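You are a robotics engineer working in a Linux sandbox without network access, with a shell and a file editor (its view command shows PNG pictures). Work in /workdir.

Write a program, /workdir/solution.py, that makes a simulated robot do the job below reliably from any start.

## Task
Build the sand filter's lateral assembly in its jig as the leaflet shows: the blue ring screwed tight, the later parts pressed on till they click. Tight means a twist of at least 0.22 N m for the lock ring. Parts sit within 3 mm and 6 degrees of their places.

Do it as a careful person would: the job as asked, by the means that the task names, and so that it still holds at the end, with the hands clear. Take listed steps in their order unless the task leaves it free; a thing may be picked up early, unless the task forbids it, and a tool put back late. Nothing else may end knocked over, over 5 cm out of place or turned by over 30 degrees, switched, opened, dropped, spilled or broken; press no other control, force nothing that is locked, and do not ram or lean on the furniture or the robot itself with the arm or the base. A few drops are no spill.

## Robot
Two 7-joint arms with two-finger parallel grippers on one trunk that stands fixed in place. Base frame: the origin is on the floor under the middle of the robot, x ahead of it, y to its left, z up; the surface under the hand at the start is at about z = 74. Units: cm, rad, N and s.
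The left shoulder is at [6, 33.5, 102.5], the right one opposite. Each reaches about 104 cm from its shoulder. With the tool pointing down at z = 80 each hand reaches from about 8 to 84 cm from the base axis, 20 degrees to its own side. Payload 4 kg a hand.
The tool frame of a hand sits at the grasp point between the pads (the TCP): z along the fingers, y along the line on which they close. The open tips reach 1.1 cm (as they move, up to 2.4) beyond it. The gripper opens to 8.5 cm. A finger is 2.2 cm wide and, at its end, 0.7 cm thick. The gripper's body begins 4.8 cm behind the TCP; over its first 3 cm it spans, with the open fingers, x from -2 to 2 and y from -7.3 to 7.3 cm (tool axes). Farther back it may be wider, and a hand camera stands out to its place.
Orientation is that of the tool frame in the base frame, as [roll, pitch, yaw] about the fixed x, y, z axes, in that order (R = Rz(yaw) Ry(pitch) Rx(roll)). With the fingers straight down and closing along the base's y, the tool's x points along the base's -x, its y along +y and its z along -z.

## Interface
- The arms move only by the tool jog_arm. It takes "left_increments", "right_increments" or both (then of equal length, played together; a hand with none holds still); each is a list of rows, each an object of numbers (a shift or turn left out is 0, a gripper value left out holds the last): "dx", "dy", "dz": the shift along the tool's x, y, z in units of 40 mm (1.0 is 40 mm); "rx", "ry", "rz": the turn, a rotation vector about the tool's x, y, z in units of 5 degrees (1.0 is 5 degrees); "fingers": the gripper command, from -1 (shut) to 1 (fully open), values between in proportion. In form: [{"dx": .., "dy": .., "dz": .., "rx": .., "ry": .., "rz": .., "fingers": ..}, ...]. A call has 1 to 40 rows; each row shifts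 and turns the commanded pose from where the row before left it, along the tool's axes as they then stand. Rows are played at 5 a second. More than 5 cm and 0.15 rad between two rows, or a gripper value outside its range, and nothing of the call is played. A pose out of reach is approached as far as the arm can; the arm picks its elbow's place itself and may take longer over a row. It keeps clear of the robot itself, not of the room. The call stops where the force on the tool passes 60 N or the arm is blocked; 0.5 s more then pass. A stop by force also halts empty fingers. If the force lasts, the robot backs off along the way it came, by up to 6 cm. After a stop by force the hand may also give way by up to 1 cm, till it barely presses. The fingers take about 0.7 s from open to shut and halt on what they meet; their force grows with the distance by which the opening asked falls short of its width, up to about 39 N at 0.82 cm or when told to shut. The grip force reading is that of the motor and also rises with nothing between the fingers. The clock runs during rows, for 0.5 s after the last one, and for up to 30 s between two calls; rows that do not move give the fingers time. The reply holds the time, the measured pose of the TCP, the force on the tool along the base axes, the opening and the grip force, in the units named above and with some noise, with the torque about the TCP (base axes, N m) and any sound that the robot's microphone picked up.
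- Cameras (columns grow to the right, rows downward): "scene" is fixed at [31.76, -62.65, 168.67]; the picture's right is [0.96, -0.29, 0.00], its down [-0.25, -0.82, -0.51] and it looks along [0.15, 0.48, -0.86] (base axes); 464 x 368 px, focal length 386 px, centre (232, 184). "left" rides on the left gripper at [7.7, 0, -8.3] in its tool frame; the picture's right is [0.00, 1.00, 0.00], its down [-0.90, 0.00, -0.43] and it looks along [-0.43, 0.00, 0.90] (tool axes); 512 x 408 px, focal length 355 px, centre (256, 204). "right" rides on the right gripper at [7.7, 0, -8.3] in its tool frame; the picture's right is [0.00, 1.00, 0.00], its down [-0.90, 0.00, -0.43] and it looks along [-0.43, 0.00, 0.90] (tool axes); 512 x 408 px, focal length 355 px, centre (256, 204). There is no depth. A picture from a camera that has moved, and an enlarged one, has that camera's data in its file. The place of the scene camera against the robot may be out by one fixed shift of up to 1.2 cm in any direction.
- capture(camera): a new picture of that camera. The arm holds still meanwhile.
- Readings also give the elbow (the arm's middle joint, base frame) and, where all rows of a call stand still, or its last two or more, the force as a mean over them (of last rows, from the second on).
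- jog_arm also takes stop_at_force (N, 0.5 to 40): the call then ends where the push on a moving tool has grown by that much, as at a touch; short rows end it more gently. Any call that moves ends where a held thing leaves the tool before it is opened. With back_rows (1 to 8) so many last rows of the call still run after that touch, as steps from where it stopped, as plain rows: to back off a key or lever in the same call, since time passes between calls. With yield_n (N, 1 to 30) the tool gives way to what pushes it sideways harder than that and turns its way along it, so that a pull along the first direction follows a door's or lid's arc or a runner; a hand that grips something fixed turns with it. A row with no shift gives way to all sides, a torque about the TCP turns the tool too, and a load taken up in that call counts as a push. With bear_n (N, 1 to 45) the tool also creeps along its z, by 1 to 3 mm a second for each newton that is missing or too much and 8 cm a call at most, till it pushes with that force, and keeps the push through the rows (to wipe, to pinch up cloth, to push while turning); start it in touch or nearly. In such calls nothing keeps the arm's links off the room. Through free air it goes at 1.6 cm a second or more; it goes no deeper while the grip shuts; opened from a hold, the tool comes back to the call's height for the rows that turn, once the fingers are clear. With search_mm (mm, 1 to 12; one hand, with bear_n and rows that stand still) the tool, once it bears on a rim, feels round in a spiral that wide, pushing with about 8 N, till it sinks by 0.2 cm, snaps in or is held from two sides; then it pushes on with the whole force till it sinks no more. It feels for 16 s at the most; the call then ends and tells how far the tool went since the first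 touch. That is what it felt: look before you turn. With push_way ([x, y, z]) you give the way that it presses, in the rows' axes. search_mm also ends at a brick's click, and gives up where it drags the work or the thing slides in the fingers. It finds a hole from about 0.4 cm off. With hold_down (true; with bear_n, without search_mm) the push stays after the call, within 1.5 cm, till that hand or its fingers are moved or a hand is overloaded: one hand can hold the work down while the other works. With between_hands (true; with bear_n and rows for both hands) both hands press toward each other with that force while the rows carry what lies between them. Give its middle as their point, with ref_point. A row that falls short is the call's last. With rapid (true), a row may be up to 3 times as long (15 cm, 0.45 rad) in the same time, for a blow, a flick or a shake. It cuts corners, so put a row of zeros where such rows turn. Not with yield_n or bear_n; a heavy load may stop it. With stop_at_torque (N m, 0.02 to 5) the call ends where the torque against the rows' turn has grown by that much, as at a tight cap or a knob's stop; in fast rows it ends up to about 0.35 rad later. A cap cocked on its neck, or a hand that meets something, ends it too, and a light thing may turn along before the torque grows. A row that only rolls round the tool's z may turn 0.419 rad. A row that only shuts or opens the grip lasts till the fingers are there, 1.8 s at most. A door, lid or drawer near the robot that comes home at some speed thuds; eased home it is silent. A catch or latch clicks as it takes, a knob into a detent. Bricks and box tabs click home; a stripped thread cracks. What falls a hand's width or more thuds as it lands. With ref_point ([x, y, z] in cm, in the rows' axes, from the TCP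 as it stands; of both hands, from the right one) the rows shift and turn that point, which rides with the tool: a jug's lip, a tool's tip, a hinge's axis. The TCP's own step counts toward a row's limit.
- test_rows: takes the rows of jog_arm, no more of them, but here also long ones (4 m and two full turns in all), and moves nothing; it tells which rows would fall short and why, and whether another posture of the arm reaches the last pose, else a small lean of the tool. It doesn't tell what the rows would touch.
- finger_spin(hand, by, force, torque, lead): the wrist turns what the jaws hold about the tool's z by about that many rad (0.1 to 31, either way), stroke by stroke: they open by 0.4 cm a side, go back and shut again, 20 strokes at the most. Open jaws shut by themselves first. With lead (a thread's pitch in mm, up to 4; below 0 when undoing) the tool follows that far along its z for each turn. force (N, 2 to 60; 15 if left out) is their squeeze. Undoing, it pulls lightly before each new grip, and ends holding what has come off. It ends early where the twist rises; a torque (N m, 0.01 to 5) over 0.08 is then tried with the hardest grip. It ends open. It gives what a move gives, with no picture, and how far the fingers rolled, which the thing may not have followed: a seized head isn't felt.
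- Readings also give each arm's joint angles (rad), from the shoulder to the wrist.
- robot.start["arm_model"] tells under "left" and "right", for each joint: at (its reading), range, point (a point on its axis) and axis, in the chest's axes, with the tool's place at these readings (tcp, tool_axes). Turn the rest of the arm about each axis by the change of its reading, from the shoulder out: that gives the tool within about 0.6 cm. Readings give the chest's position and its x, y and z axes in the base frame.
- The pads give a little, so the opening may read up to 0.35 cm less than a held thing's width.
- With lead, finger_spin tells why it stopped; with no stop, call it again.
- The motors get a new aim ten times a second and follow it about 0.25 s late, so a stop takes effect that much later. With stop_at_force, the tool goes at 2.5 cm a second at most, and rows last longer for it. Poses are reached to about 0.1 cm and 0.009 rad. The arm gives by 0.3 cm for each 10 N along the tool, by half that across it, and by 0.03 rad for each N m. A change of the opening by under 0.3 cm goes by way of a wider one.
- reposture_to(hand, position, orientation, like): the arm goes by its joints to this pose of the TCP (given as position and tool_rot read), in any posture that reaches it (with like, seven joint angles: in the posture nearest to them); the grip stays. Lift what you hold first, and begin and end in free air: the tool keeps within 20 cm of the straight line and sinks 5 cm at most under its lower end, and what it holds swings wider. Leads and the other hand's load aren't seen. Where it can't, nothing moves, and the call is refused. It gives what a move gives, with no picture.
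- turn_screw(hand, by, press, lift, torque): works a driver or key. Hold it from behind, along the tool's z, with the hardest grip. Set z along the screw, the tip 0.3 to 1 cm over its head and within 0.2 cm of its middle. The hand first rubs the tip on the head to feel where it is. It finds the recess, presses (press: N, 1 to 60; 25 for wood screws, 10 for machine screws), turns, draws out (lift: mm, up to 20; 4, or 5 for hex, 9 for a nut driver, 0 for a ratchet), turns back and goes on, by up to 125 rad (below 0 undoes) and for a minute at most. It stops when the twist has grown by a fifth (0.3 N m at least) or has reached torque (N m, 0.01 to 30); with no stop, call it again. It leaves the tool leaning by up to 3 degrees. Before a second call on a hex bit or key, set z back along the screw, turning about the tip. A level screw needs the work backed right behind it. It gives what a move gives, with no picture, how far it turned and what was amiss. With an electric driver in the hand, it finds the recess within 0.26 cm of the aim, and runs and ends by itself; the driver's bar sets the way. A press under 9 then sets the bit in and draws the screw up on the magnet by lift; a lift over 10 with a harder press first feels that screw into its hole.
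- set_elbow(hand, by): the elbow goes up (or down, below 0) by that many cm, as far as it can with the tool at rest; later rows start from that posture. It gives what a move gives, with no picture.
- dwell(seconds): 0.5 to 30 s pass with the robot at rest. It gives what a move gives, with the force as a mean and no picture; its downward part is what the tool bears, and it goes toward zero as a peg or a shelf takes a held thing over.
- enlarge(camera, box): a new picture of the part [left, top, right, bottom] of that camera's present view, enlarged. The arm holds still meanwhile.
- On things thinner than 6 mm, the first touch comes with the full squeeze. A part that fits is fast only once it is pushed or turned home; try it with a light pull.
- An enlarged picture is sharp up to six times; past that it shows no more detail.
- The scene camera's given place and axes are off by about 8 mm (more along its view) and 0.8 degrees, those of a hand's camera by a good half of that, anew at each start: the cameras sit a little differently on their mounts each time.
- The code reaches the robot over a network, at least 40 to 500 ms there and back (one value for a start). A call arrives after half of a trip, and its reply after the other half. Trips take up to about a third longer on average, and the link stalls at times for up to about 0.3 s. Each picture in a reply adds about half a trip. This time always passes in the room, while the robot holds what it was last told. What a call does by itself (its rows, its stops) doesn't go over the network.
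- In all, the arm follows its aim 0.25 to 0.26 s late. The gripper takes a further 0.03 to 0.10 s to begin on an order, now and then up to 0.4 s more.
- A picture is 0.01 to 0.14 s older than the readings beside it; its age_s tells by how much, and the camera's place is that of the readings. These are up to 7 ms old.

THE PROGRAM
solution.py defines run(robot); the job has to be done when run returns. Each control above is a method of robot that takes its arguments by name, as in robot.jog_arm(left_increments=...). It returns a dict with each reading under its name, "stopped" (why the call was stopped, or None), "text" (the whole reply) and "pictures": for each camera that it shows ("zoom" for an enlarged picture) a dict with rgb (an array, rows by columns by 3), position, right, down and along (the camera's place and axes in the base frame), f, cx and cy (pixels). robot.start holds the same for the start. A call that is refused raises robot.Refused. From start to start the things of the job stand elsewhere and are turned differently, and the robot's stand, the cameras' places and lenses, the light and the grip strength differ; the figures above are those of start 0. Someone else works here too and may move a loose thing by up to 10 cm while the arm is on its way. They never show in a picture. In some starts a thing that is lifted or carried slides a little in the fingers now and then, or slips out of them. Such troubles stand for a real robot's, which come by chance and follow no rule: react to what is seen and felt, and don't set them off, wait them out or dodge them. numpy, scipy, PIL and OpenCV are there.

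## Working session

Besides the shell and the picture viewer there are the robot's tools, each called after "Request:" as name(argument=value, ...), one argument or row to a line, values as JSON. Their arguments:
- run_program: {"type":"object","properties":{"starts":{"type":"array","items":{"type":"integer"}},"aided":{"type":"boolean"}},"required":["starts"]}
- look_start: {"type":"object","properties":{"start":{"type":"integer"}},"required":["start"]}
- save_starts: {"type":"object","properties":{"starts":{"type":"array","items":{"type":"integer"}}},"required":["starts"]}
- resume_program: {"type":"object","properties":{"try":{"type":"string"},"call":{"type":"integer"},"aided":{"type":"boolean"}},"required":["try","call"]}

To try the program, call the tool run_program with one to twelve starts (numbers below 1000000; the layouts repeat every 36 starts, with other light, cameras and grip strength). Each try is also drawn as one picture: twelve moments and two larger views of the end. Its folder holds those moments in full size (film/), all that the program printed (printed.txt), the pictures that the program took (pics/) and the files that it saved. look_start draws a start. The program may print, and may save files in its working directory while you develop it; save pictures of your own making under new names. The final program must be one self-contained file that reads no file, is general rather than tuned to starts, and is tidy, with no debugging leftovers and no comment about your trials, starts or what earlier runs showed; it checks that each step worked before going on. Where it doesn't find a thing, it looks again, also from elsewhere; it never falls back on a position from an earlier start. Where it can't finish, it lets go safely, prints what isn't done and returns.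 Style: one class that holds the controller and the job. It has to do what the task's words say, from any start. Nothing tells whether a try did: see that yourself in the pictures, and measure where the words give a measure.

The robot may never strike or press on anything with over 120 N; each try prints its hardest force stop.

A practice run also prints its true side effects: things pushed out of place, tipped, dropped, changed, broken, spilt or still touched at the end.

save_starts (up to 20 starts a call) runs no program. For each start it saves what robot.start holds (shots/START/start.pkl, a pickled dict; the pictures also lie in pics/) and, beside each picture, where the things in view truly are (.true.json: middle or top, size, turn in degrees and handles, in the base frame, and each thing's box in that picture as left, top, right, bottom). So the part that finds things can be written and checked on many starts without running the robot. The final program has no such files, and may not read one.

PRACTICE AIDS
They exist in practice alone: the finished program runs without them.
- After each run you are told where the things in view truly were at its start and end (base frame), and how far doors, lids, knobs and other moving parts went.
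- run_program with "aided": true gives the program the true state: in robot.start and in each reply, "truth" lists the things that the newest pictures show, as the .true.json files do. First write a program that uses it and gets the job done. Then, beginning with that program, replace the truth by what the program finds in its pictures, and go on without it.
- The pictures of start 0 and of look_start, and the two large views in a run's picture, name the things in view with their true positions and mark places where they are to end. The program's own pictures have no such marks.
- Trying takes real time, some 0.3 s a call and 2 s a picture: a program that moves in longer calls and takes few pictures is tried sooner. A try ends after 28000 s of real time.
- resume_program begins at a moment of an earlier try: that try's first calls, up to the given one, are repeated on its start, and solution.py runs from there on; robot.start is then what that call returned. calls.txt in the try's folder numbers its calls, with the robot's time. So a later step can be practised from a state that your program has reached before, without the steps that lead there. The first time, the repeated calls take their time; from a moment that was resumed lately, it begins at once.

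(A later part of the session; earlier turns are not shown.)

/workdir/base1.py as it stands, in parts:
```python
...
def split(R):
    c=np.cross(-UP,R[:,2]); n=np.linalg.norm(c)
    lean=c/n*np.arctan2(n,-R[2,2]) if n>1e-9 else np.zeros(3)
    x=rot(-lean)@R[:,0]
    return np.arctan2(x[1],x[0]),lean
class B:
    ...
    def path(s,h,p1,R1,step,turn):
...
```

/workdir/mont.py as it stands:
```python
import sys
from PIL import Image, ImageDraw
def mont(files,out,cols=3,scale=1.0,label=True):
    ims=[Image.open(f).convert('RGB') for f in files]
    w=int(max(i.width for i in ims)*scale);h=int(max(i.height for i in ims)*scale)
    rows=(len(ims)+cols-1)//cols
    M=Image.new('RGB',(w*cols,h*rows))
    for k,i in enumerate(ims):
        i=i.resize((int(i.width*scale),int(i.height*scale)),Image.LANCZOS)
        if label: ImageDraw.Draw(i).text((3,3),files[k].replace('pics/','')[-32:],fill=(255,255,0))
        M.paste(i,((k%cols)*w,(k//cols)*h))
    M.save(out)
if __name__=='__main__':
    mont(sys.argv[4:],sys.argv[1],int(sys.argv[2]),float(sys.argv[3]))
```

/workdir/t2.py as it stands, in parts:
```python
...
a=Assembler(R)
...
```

```bash
cd /workdir; cat > t52.py <<'E'
import glob,os
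from mont import mont
files=[]
for s,c in ((26,192),(29,255),(30,179),(33,96)):
    d=f'runs/036_start{s}'
    calls=[l.split() for l in open(d+'/calls.txt') if l[0].isdigit()]
    pics=sorted((f for f in glob.glob(d+'/pics/*.png') if not os.path.basename(f).startswith('000')),key=lambda f:int(os.path.basename(f).split('_')[0]))
    shots=[int(x[0]) for x in calls if x[3] in('capture','enlarge')]
    print(s,len(pics),len(shots),' '.join(f'{x[0]}:{x[3][:3]}@{x[1]}' for x in calls if c-16<=int(x[0])<=c+10))
    i=shots.index(c); files+=pics[i-3:i+1]+[pics[i+3]]
mont(files,'v/a.png',5,0.62)
mont([sorted(glob.glob(f'runs/036_start{s}/film/*.png'))[-1] for s in range(26,36)],'v/b.png',4,0.85)
E
python3 t52.py
```

```text
26 163 163 176:enl@460.5 177:jog@461.9 178:enl@462.2 179:enl@462.6 180:jog@464.6 181:jog@465.9 182:jog@467.1 183:jog@472.1 184:jog@473.5 185:jog@476.3 186:enl@476.6 187:jog@486.6 188:jog@488.4 189:jog@493.3 190:enl@493.6 191:jog@500.7 192:cap@501.0 193:jog@503.6 194:cap@504.0 195:jog@507.0 196:cap@507.2 197:jog@510.6 198:rep@515.3 199:jog@521.9 200:enl@522.2 201:jog@523.6 202:jog@527.1
29 132 132 239:jog@517.0 240:jog@519.6 241:enl@519.6 242:jog@524.1 243:enl@524.1 244:jog@527.4 245:jog@528.4 246:enl@528.5 247:jog@530.3 248:jog@535.8 249:enl@535.8 250:jog@538.2 251:enl@538.2 252:jog@540.6 253:enl@540.6 254:jog@544.4 255:cap@544.5 256:jog@546.8 257:cap@546.9 258:jog@549.2 259:cap@549.3 260:jog@554.5 261:enl@554.6 262:jog@557.9 263:enl@558.0 264:jog@559.7 265:jog@561.7
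30 143 143 163:jog@352.6 164:jog@357.4 165:jog@358.7 166:jog@361.5 167:enl@361.6 168:jog@369.6 169:jog@377.6 170:enl@377.7 171:jog@378.8 172:enl@378.8 173:jog@382.1 174:jog@383.0 175:enl@383.1 176:jog@384.4 177:jog@386.4 178:jog@393.0 179:cap@393.1 180:jog@395.6 181:cap@395.6 182:jog@398.1 183:cap@398.2 184:jog@408.3 185:enl@408.4 186:jog@409.4 187:jog@412.6 188:jog@413.6 189:jog@414.5
33 144 144 80:jog@230.7 81:jog@235.9 82:enl@236.2 83:jog@239.2 84:enl@239.5 85:jog@242.4 86:enl@242.7 87:jog@259.7 88:enl@259.9 89:jog@261.3 90:jog@264.7 91:enl@264.9 92:jog@266.5 93:jog@268.7 94:jog@270.9 95:jog@278.0 96:cap@278.2 97:jog@281.1 98:cap@281.3 99:jog@284.4 100:cap@284.7 101:jog@296.0 102:enl@296.3 103:jog@299.9 104:enl@300.1 105:jog@301.7 106:jog@303.8
```

View /workdir/v/a.png

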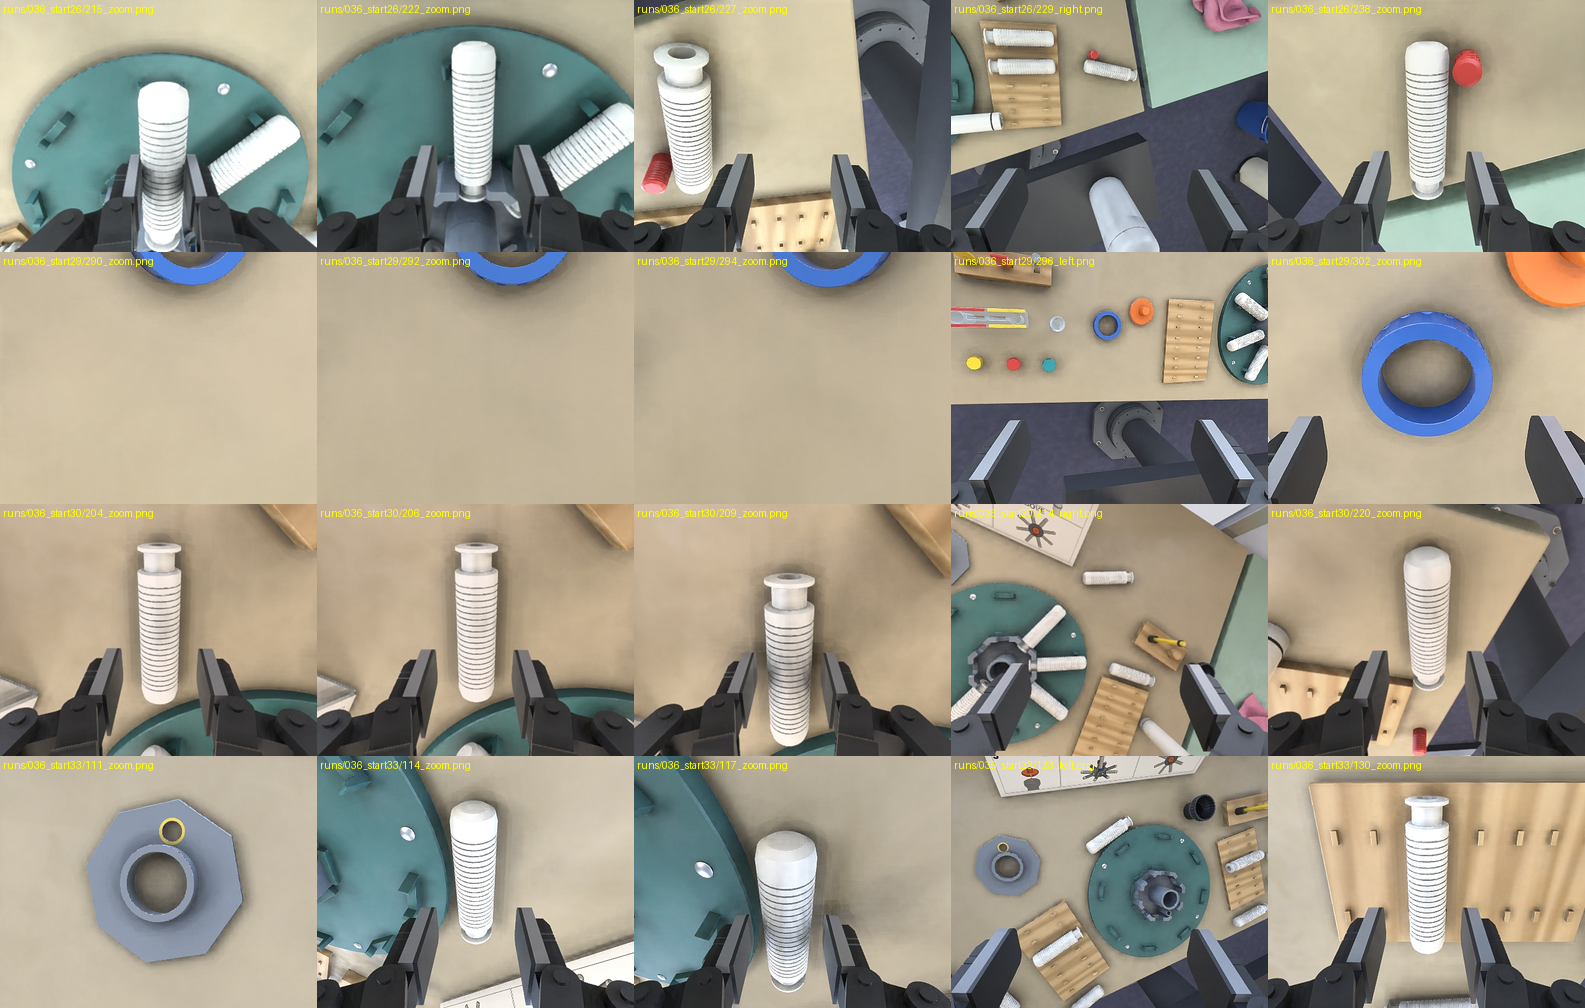

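View /workdir/v/b.png

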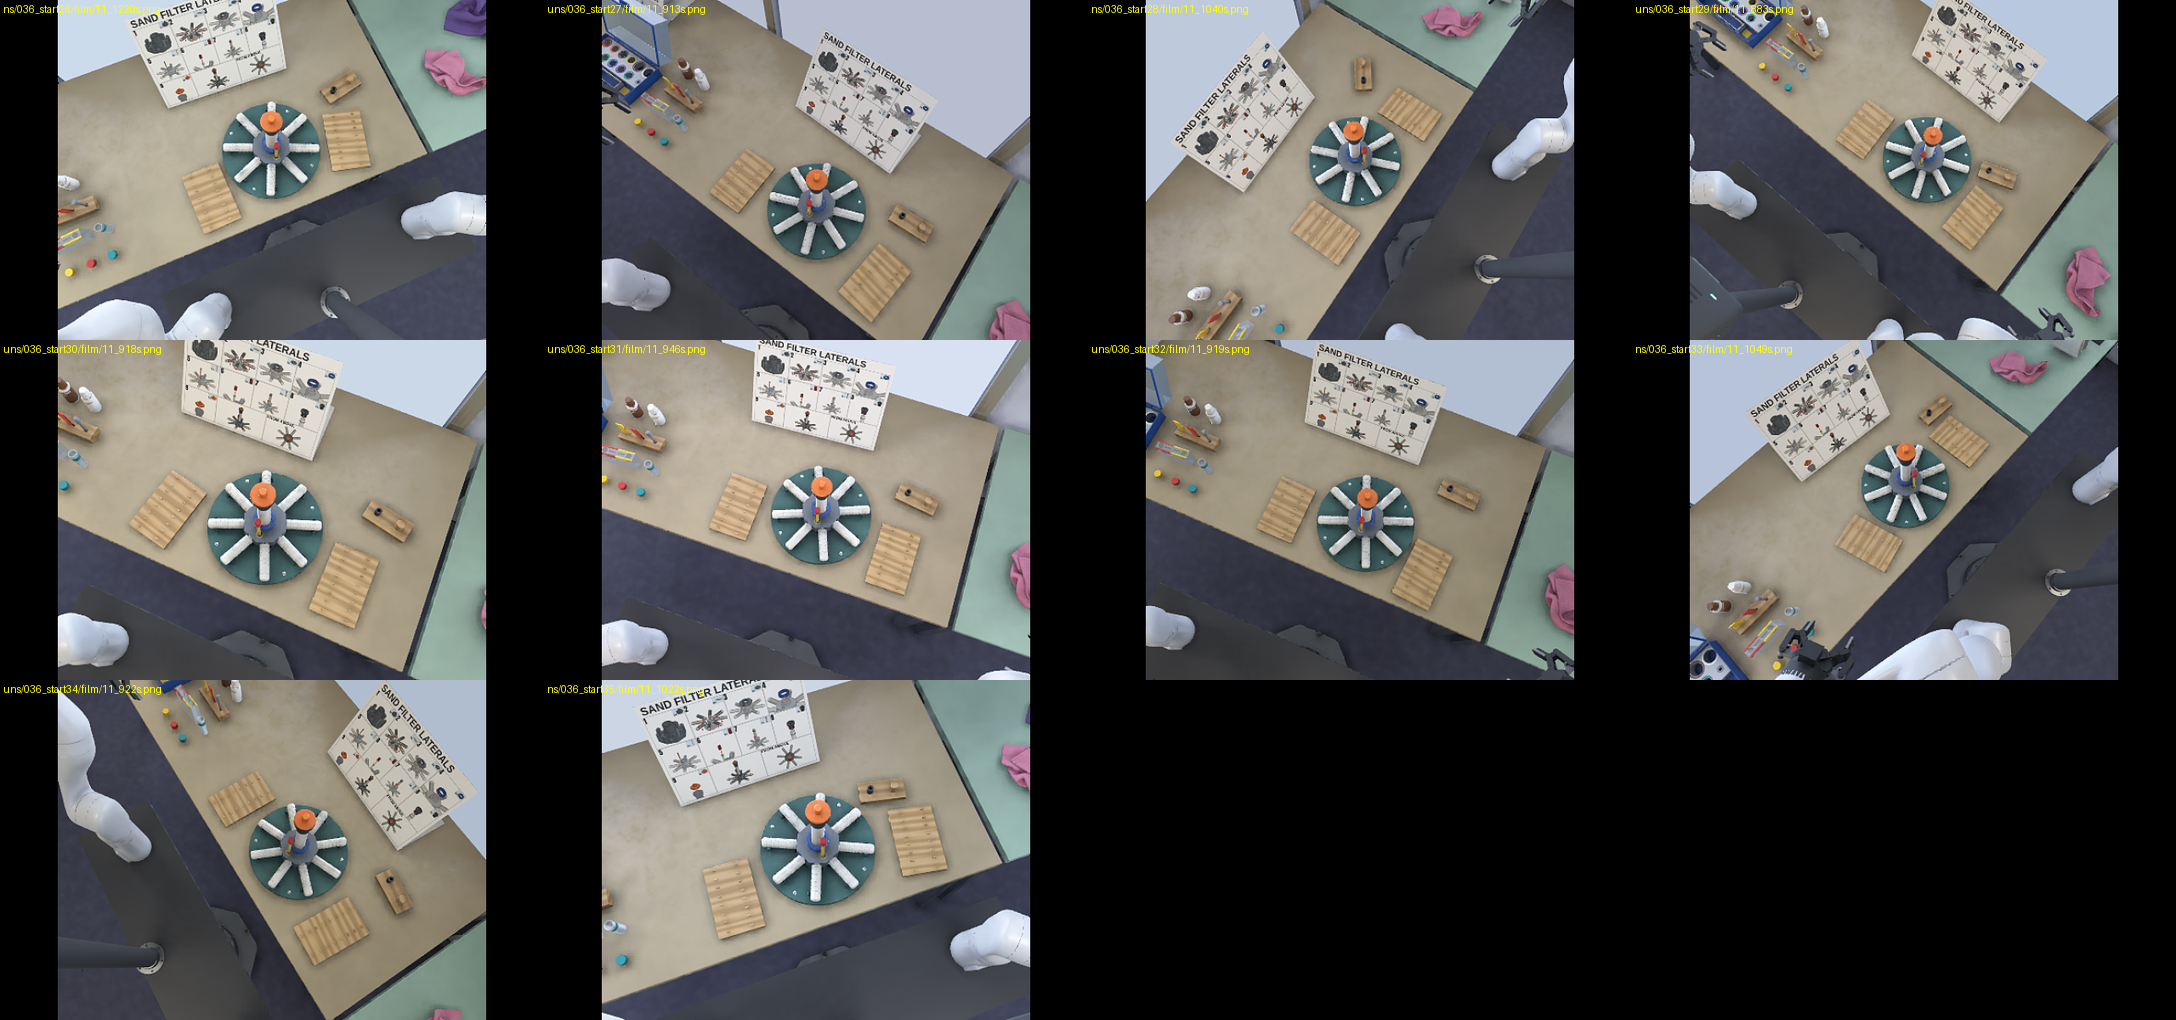

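```bash
cd /workdir && ls -la --time-style=full-iso solution.py && python3 -c "import ast;t=ast.parse(open('solution.py').read());print([ (type(n).__name__,n.name) for n in t.body if isinstance(n,(ast.ClassDef,ast.FunctionDef))])" && wc -l solution.py && grep -nE "truth|open\(|pickle|imwrite|np\.save|np\.load" solution.py; diff -rq src src_036 -x __pycache__ && echo same_src; ls -dt --time-style=full-iso -l */ | head -8; find . -name solution.py -not -path ./solution.py | sort | tail -3 | xargs -r md5sum; md5sum solution.py
```

```text
-rw-r--r-- 1 agent agent 87896 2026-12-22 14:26:06.828025762 +0000 solution.py
[('FunctionDef', 'unit'), ('FunctionDef', 'dot'), ('FunctionDef', 'level'), ('FunctionDef', 'bearing'), ('FunctionDef', 'wrap'), ('FunctionDef', 'angle_between'), ('FunctionDef', 'turn'), ('FunctionDef', 'turn_vector'), ('FunctionDef', 'swing'), ('FunctionDef', 'pose_of'), ('FunctionDef', 'inverse'), ('FunctionDef', 'shifted'), ('FunctionDef', 'backed'), ('FunctionDef', 'spun'), ('FunctionDef', 'level_spin'), ('FunctionDef', 'carry'), ('FunctionDef', 'gap'), ('FunctionDef', 'rows_between'), ('FunctionDef', 'subdivided'), ('FunctionDef', 'thinned'), ('FunctionDef', 'tool_axes'), ('FunctionDef', 'azimuth_and_lean'), ('FunctionDef', 'circle'), ('FunctionDef', 'resample'), ('FunctionDef', 'tip_reach'), ('FunctionDef', 'hand_boxes'), ('FunctionDef', 'box_points'), ('FunctionDef', 'piece'), ('FunctionDef', 'grip'), ('FunctionDef', 'end_grips'), ('FunctionDef', 'side_grips'), ('FunctionDef', 'rim_grips'), ('FunctionDef', 'make_kind'), ('FunctionDef', 'post_top'), ('FunctionDef', 'is_seat'), ('FunctionDef', 'in_the_way'), ('FunctionDef', 'awkwardness'), ('FunctionDef', 'camera_pose'), ('FunctionDef', 'make_view'), ('FunctionDef', 'project'), ('FunctionDef', 'at_height'),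 ('FunctionDef', 'sample'), ('FunctionDef', 'disc'), ('FunctionDef', 'pixels_per_cm'), ('FunctionDef', 'tints'), ('FunctionDef', 'table_tint'), ('FunctionDef', 'colour_masks'), ('FunctionDef', 'visible'), ('FunctionDef', 'hulls'), ('FunctionDef', 'silhouette'), ('FunctionDef', 'edges'), ('FunctionDef', 'edge_offsets'), ('FunctionDef', 'edge_equations'), ('FunctionDef', 'fit'), ('FunctionDef', 'support'), ('FunctionDef', 'track'), ('FunctionDef', 'find_jig'), ('FunctionDef', 'match_hub'), ('FunctionDef', 'calibrate'), ('FunctionDef', 'rests'), ('FunctionDef', 'variants'), ('FunctionDef', 'outline_pattern'), ('FunctionDef', 'outline_map'), ('FunctionDef', 'sightings'), ('FunctionDef', 'likeness'), ('FunctionDef', 'right_way_round'), ('FunctionDef', 'refine'), ('FunctionDef', 'refine_any_way'), ('FunctionDef', 'spine'), ('FunctionDef', 'motion'), ('FunctionDef', 'separation'), ('FunctionDef', 'showing'), ('FunctionDef', 'distinct'), ('FunctionDef', 'detect'), ('FunctionDef', 'map_index'), ('FunctionDef', 'footprint'), ('FunctionDef', 'stamp'), ('FunctionDef', 'jig_bodies'), ('FunctionDef', 'strange_things'), ('FunctionDef', 'share_shown'), ('FunctionDef', 'map_table'), ('FunctionDef', 'with_parts'), ('FunctionDef', 'sinking'), ('FunctionDef', 'crowding'), ('ClassDef', 'Assembler'), ('FunctionDef', 'run')]
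1676 solution.py
same_src
drwxr-xr-x 133 agent agent 4096 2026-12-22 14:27:51.601392430 +0000 runs/
drwxr-xr-x   2 agent agent 4096 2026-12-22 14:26:06.839244750 +0000 src_036/
drwxr-xr-x   2 agent agent 4096 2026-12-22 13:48:17.061542240 +0000 src_033/
drwxr-xr-x   2 agent agent 4096 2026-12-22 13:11:57.308377390 +0000 src_029/
drwxr-xr-x   2 agent agent 4096 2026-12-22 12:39:32.641118315 +0000 v/
drwxr-xr-x   2 agent agent 4096 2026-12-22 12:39:32.633118314 +0000 src/
drwxr-xr-x   2 agent agent 4096 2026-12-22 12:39:32.633118314 +0000 src_025/
drwxr-xr-x 102 agent agent 4096 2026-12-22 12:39:28.737118150 +0000 shots/
7f8e7d8f9e2c09044924e109597475fa  ./runs/036_start33/solution.py
7f8e7d8f9e2c09044924e109597475fa  ./runs/036_start34/solution.py
7f8e7d8f9e2c09044924e109597475fa  ./runs/036_start35/solution.py
7f8e7d8f9e2c09044924e109597475fa  solution.py
```

View /workdir/v/b.png

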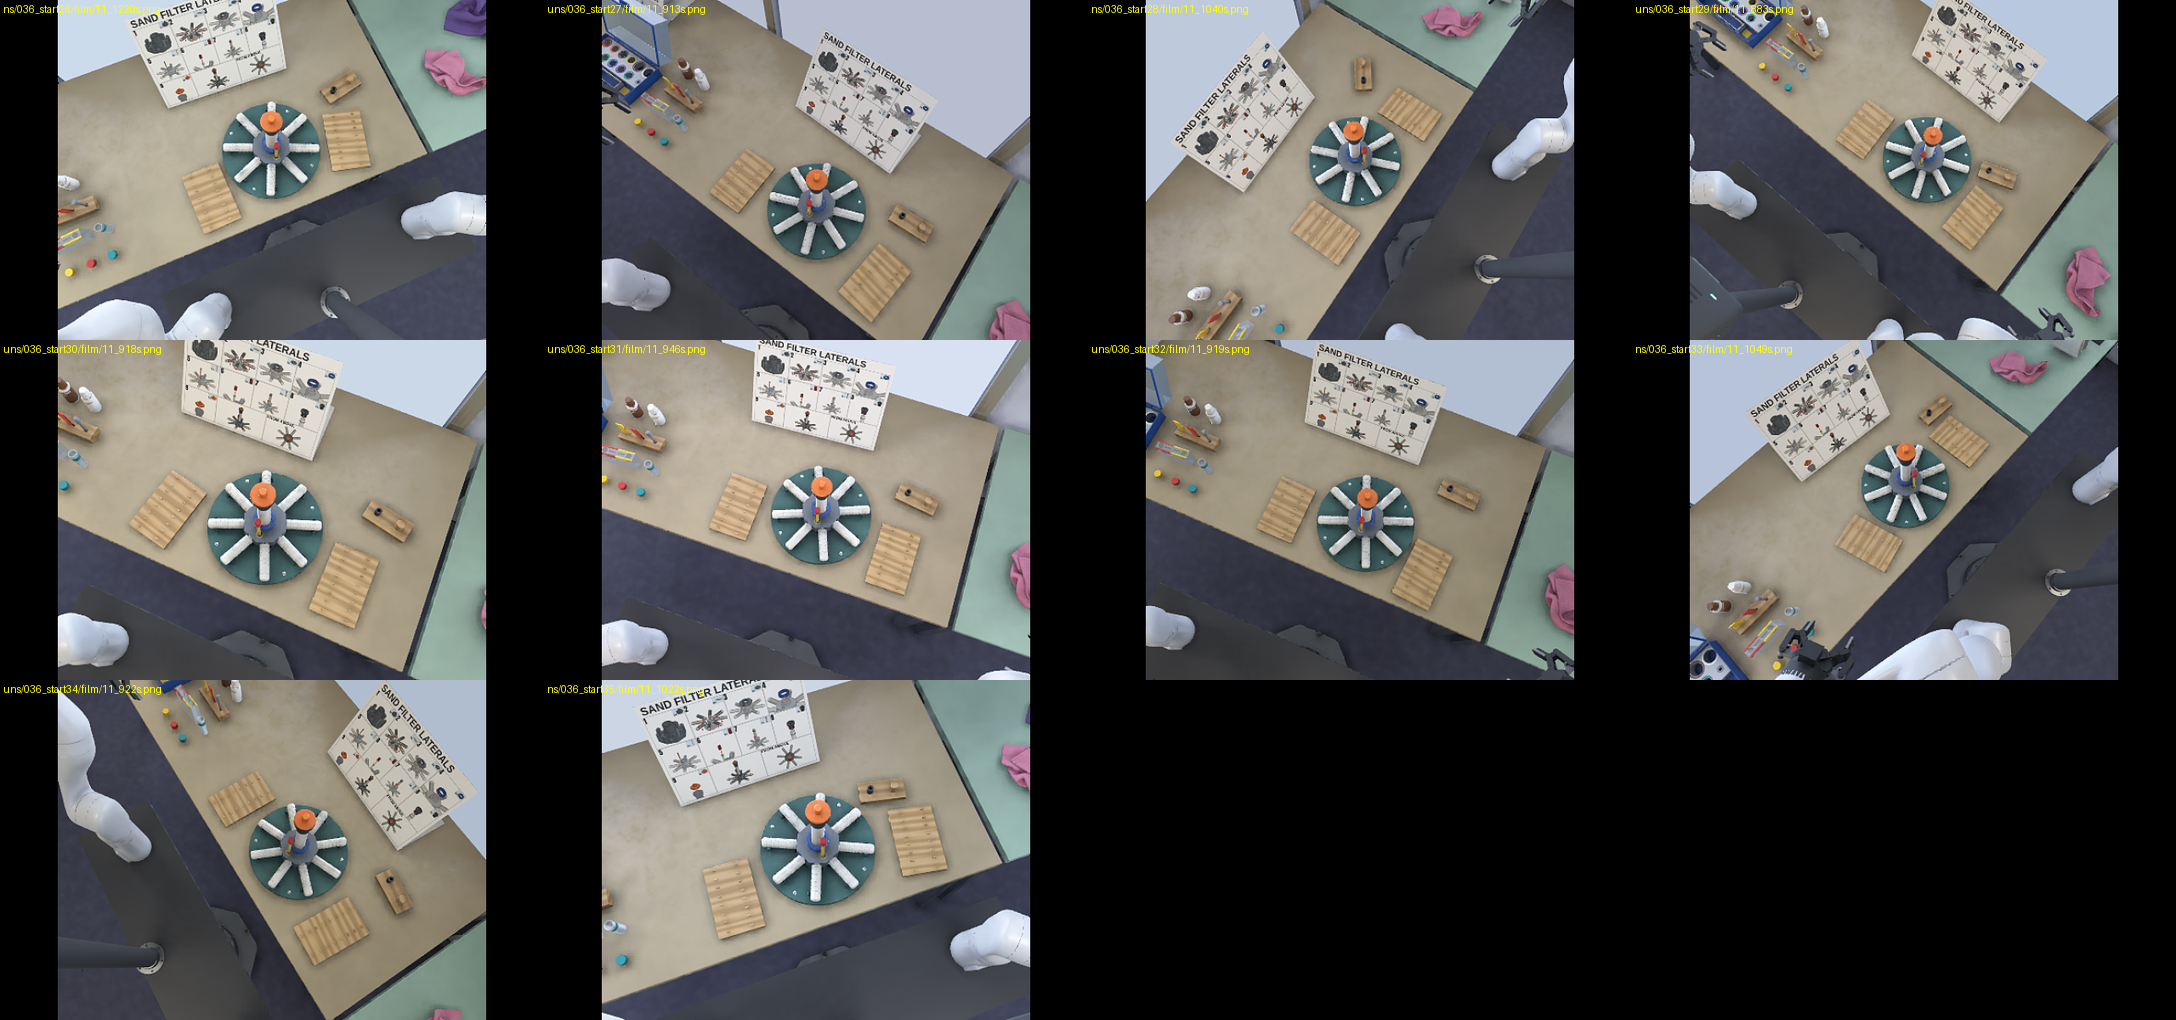

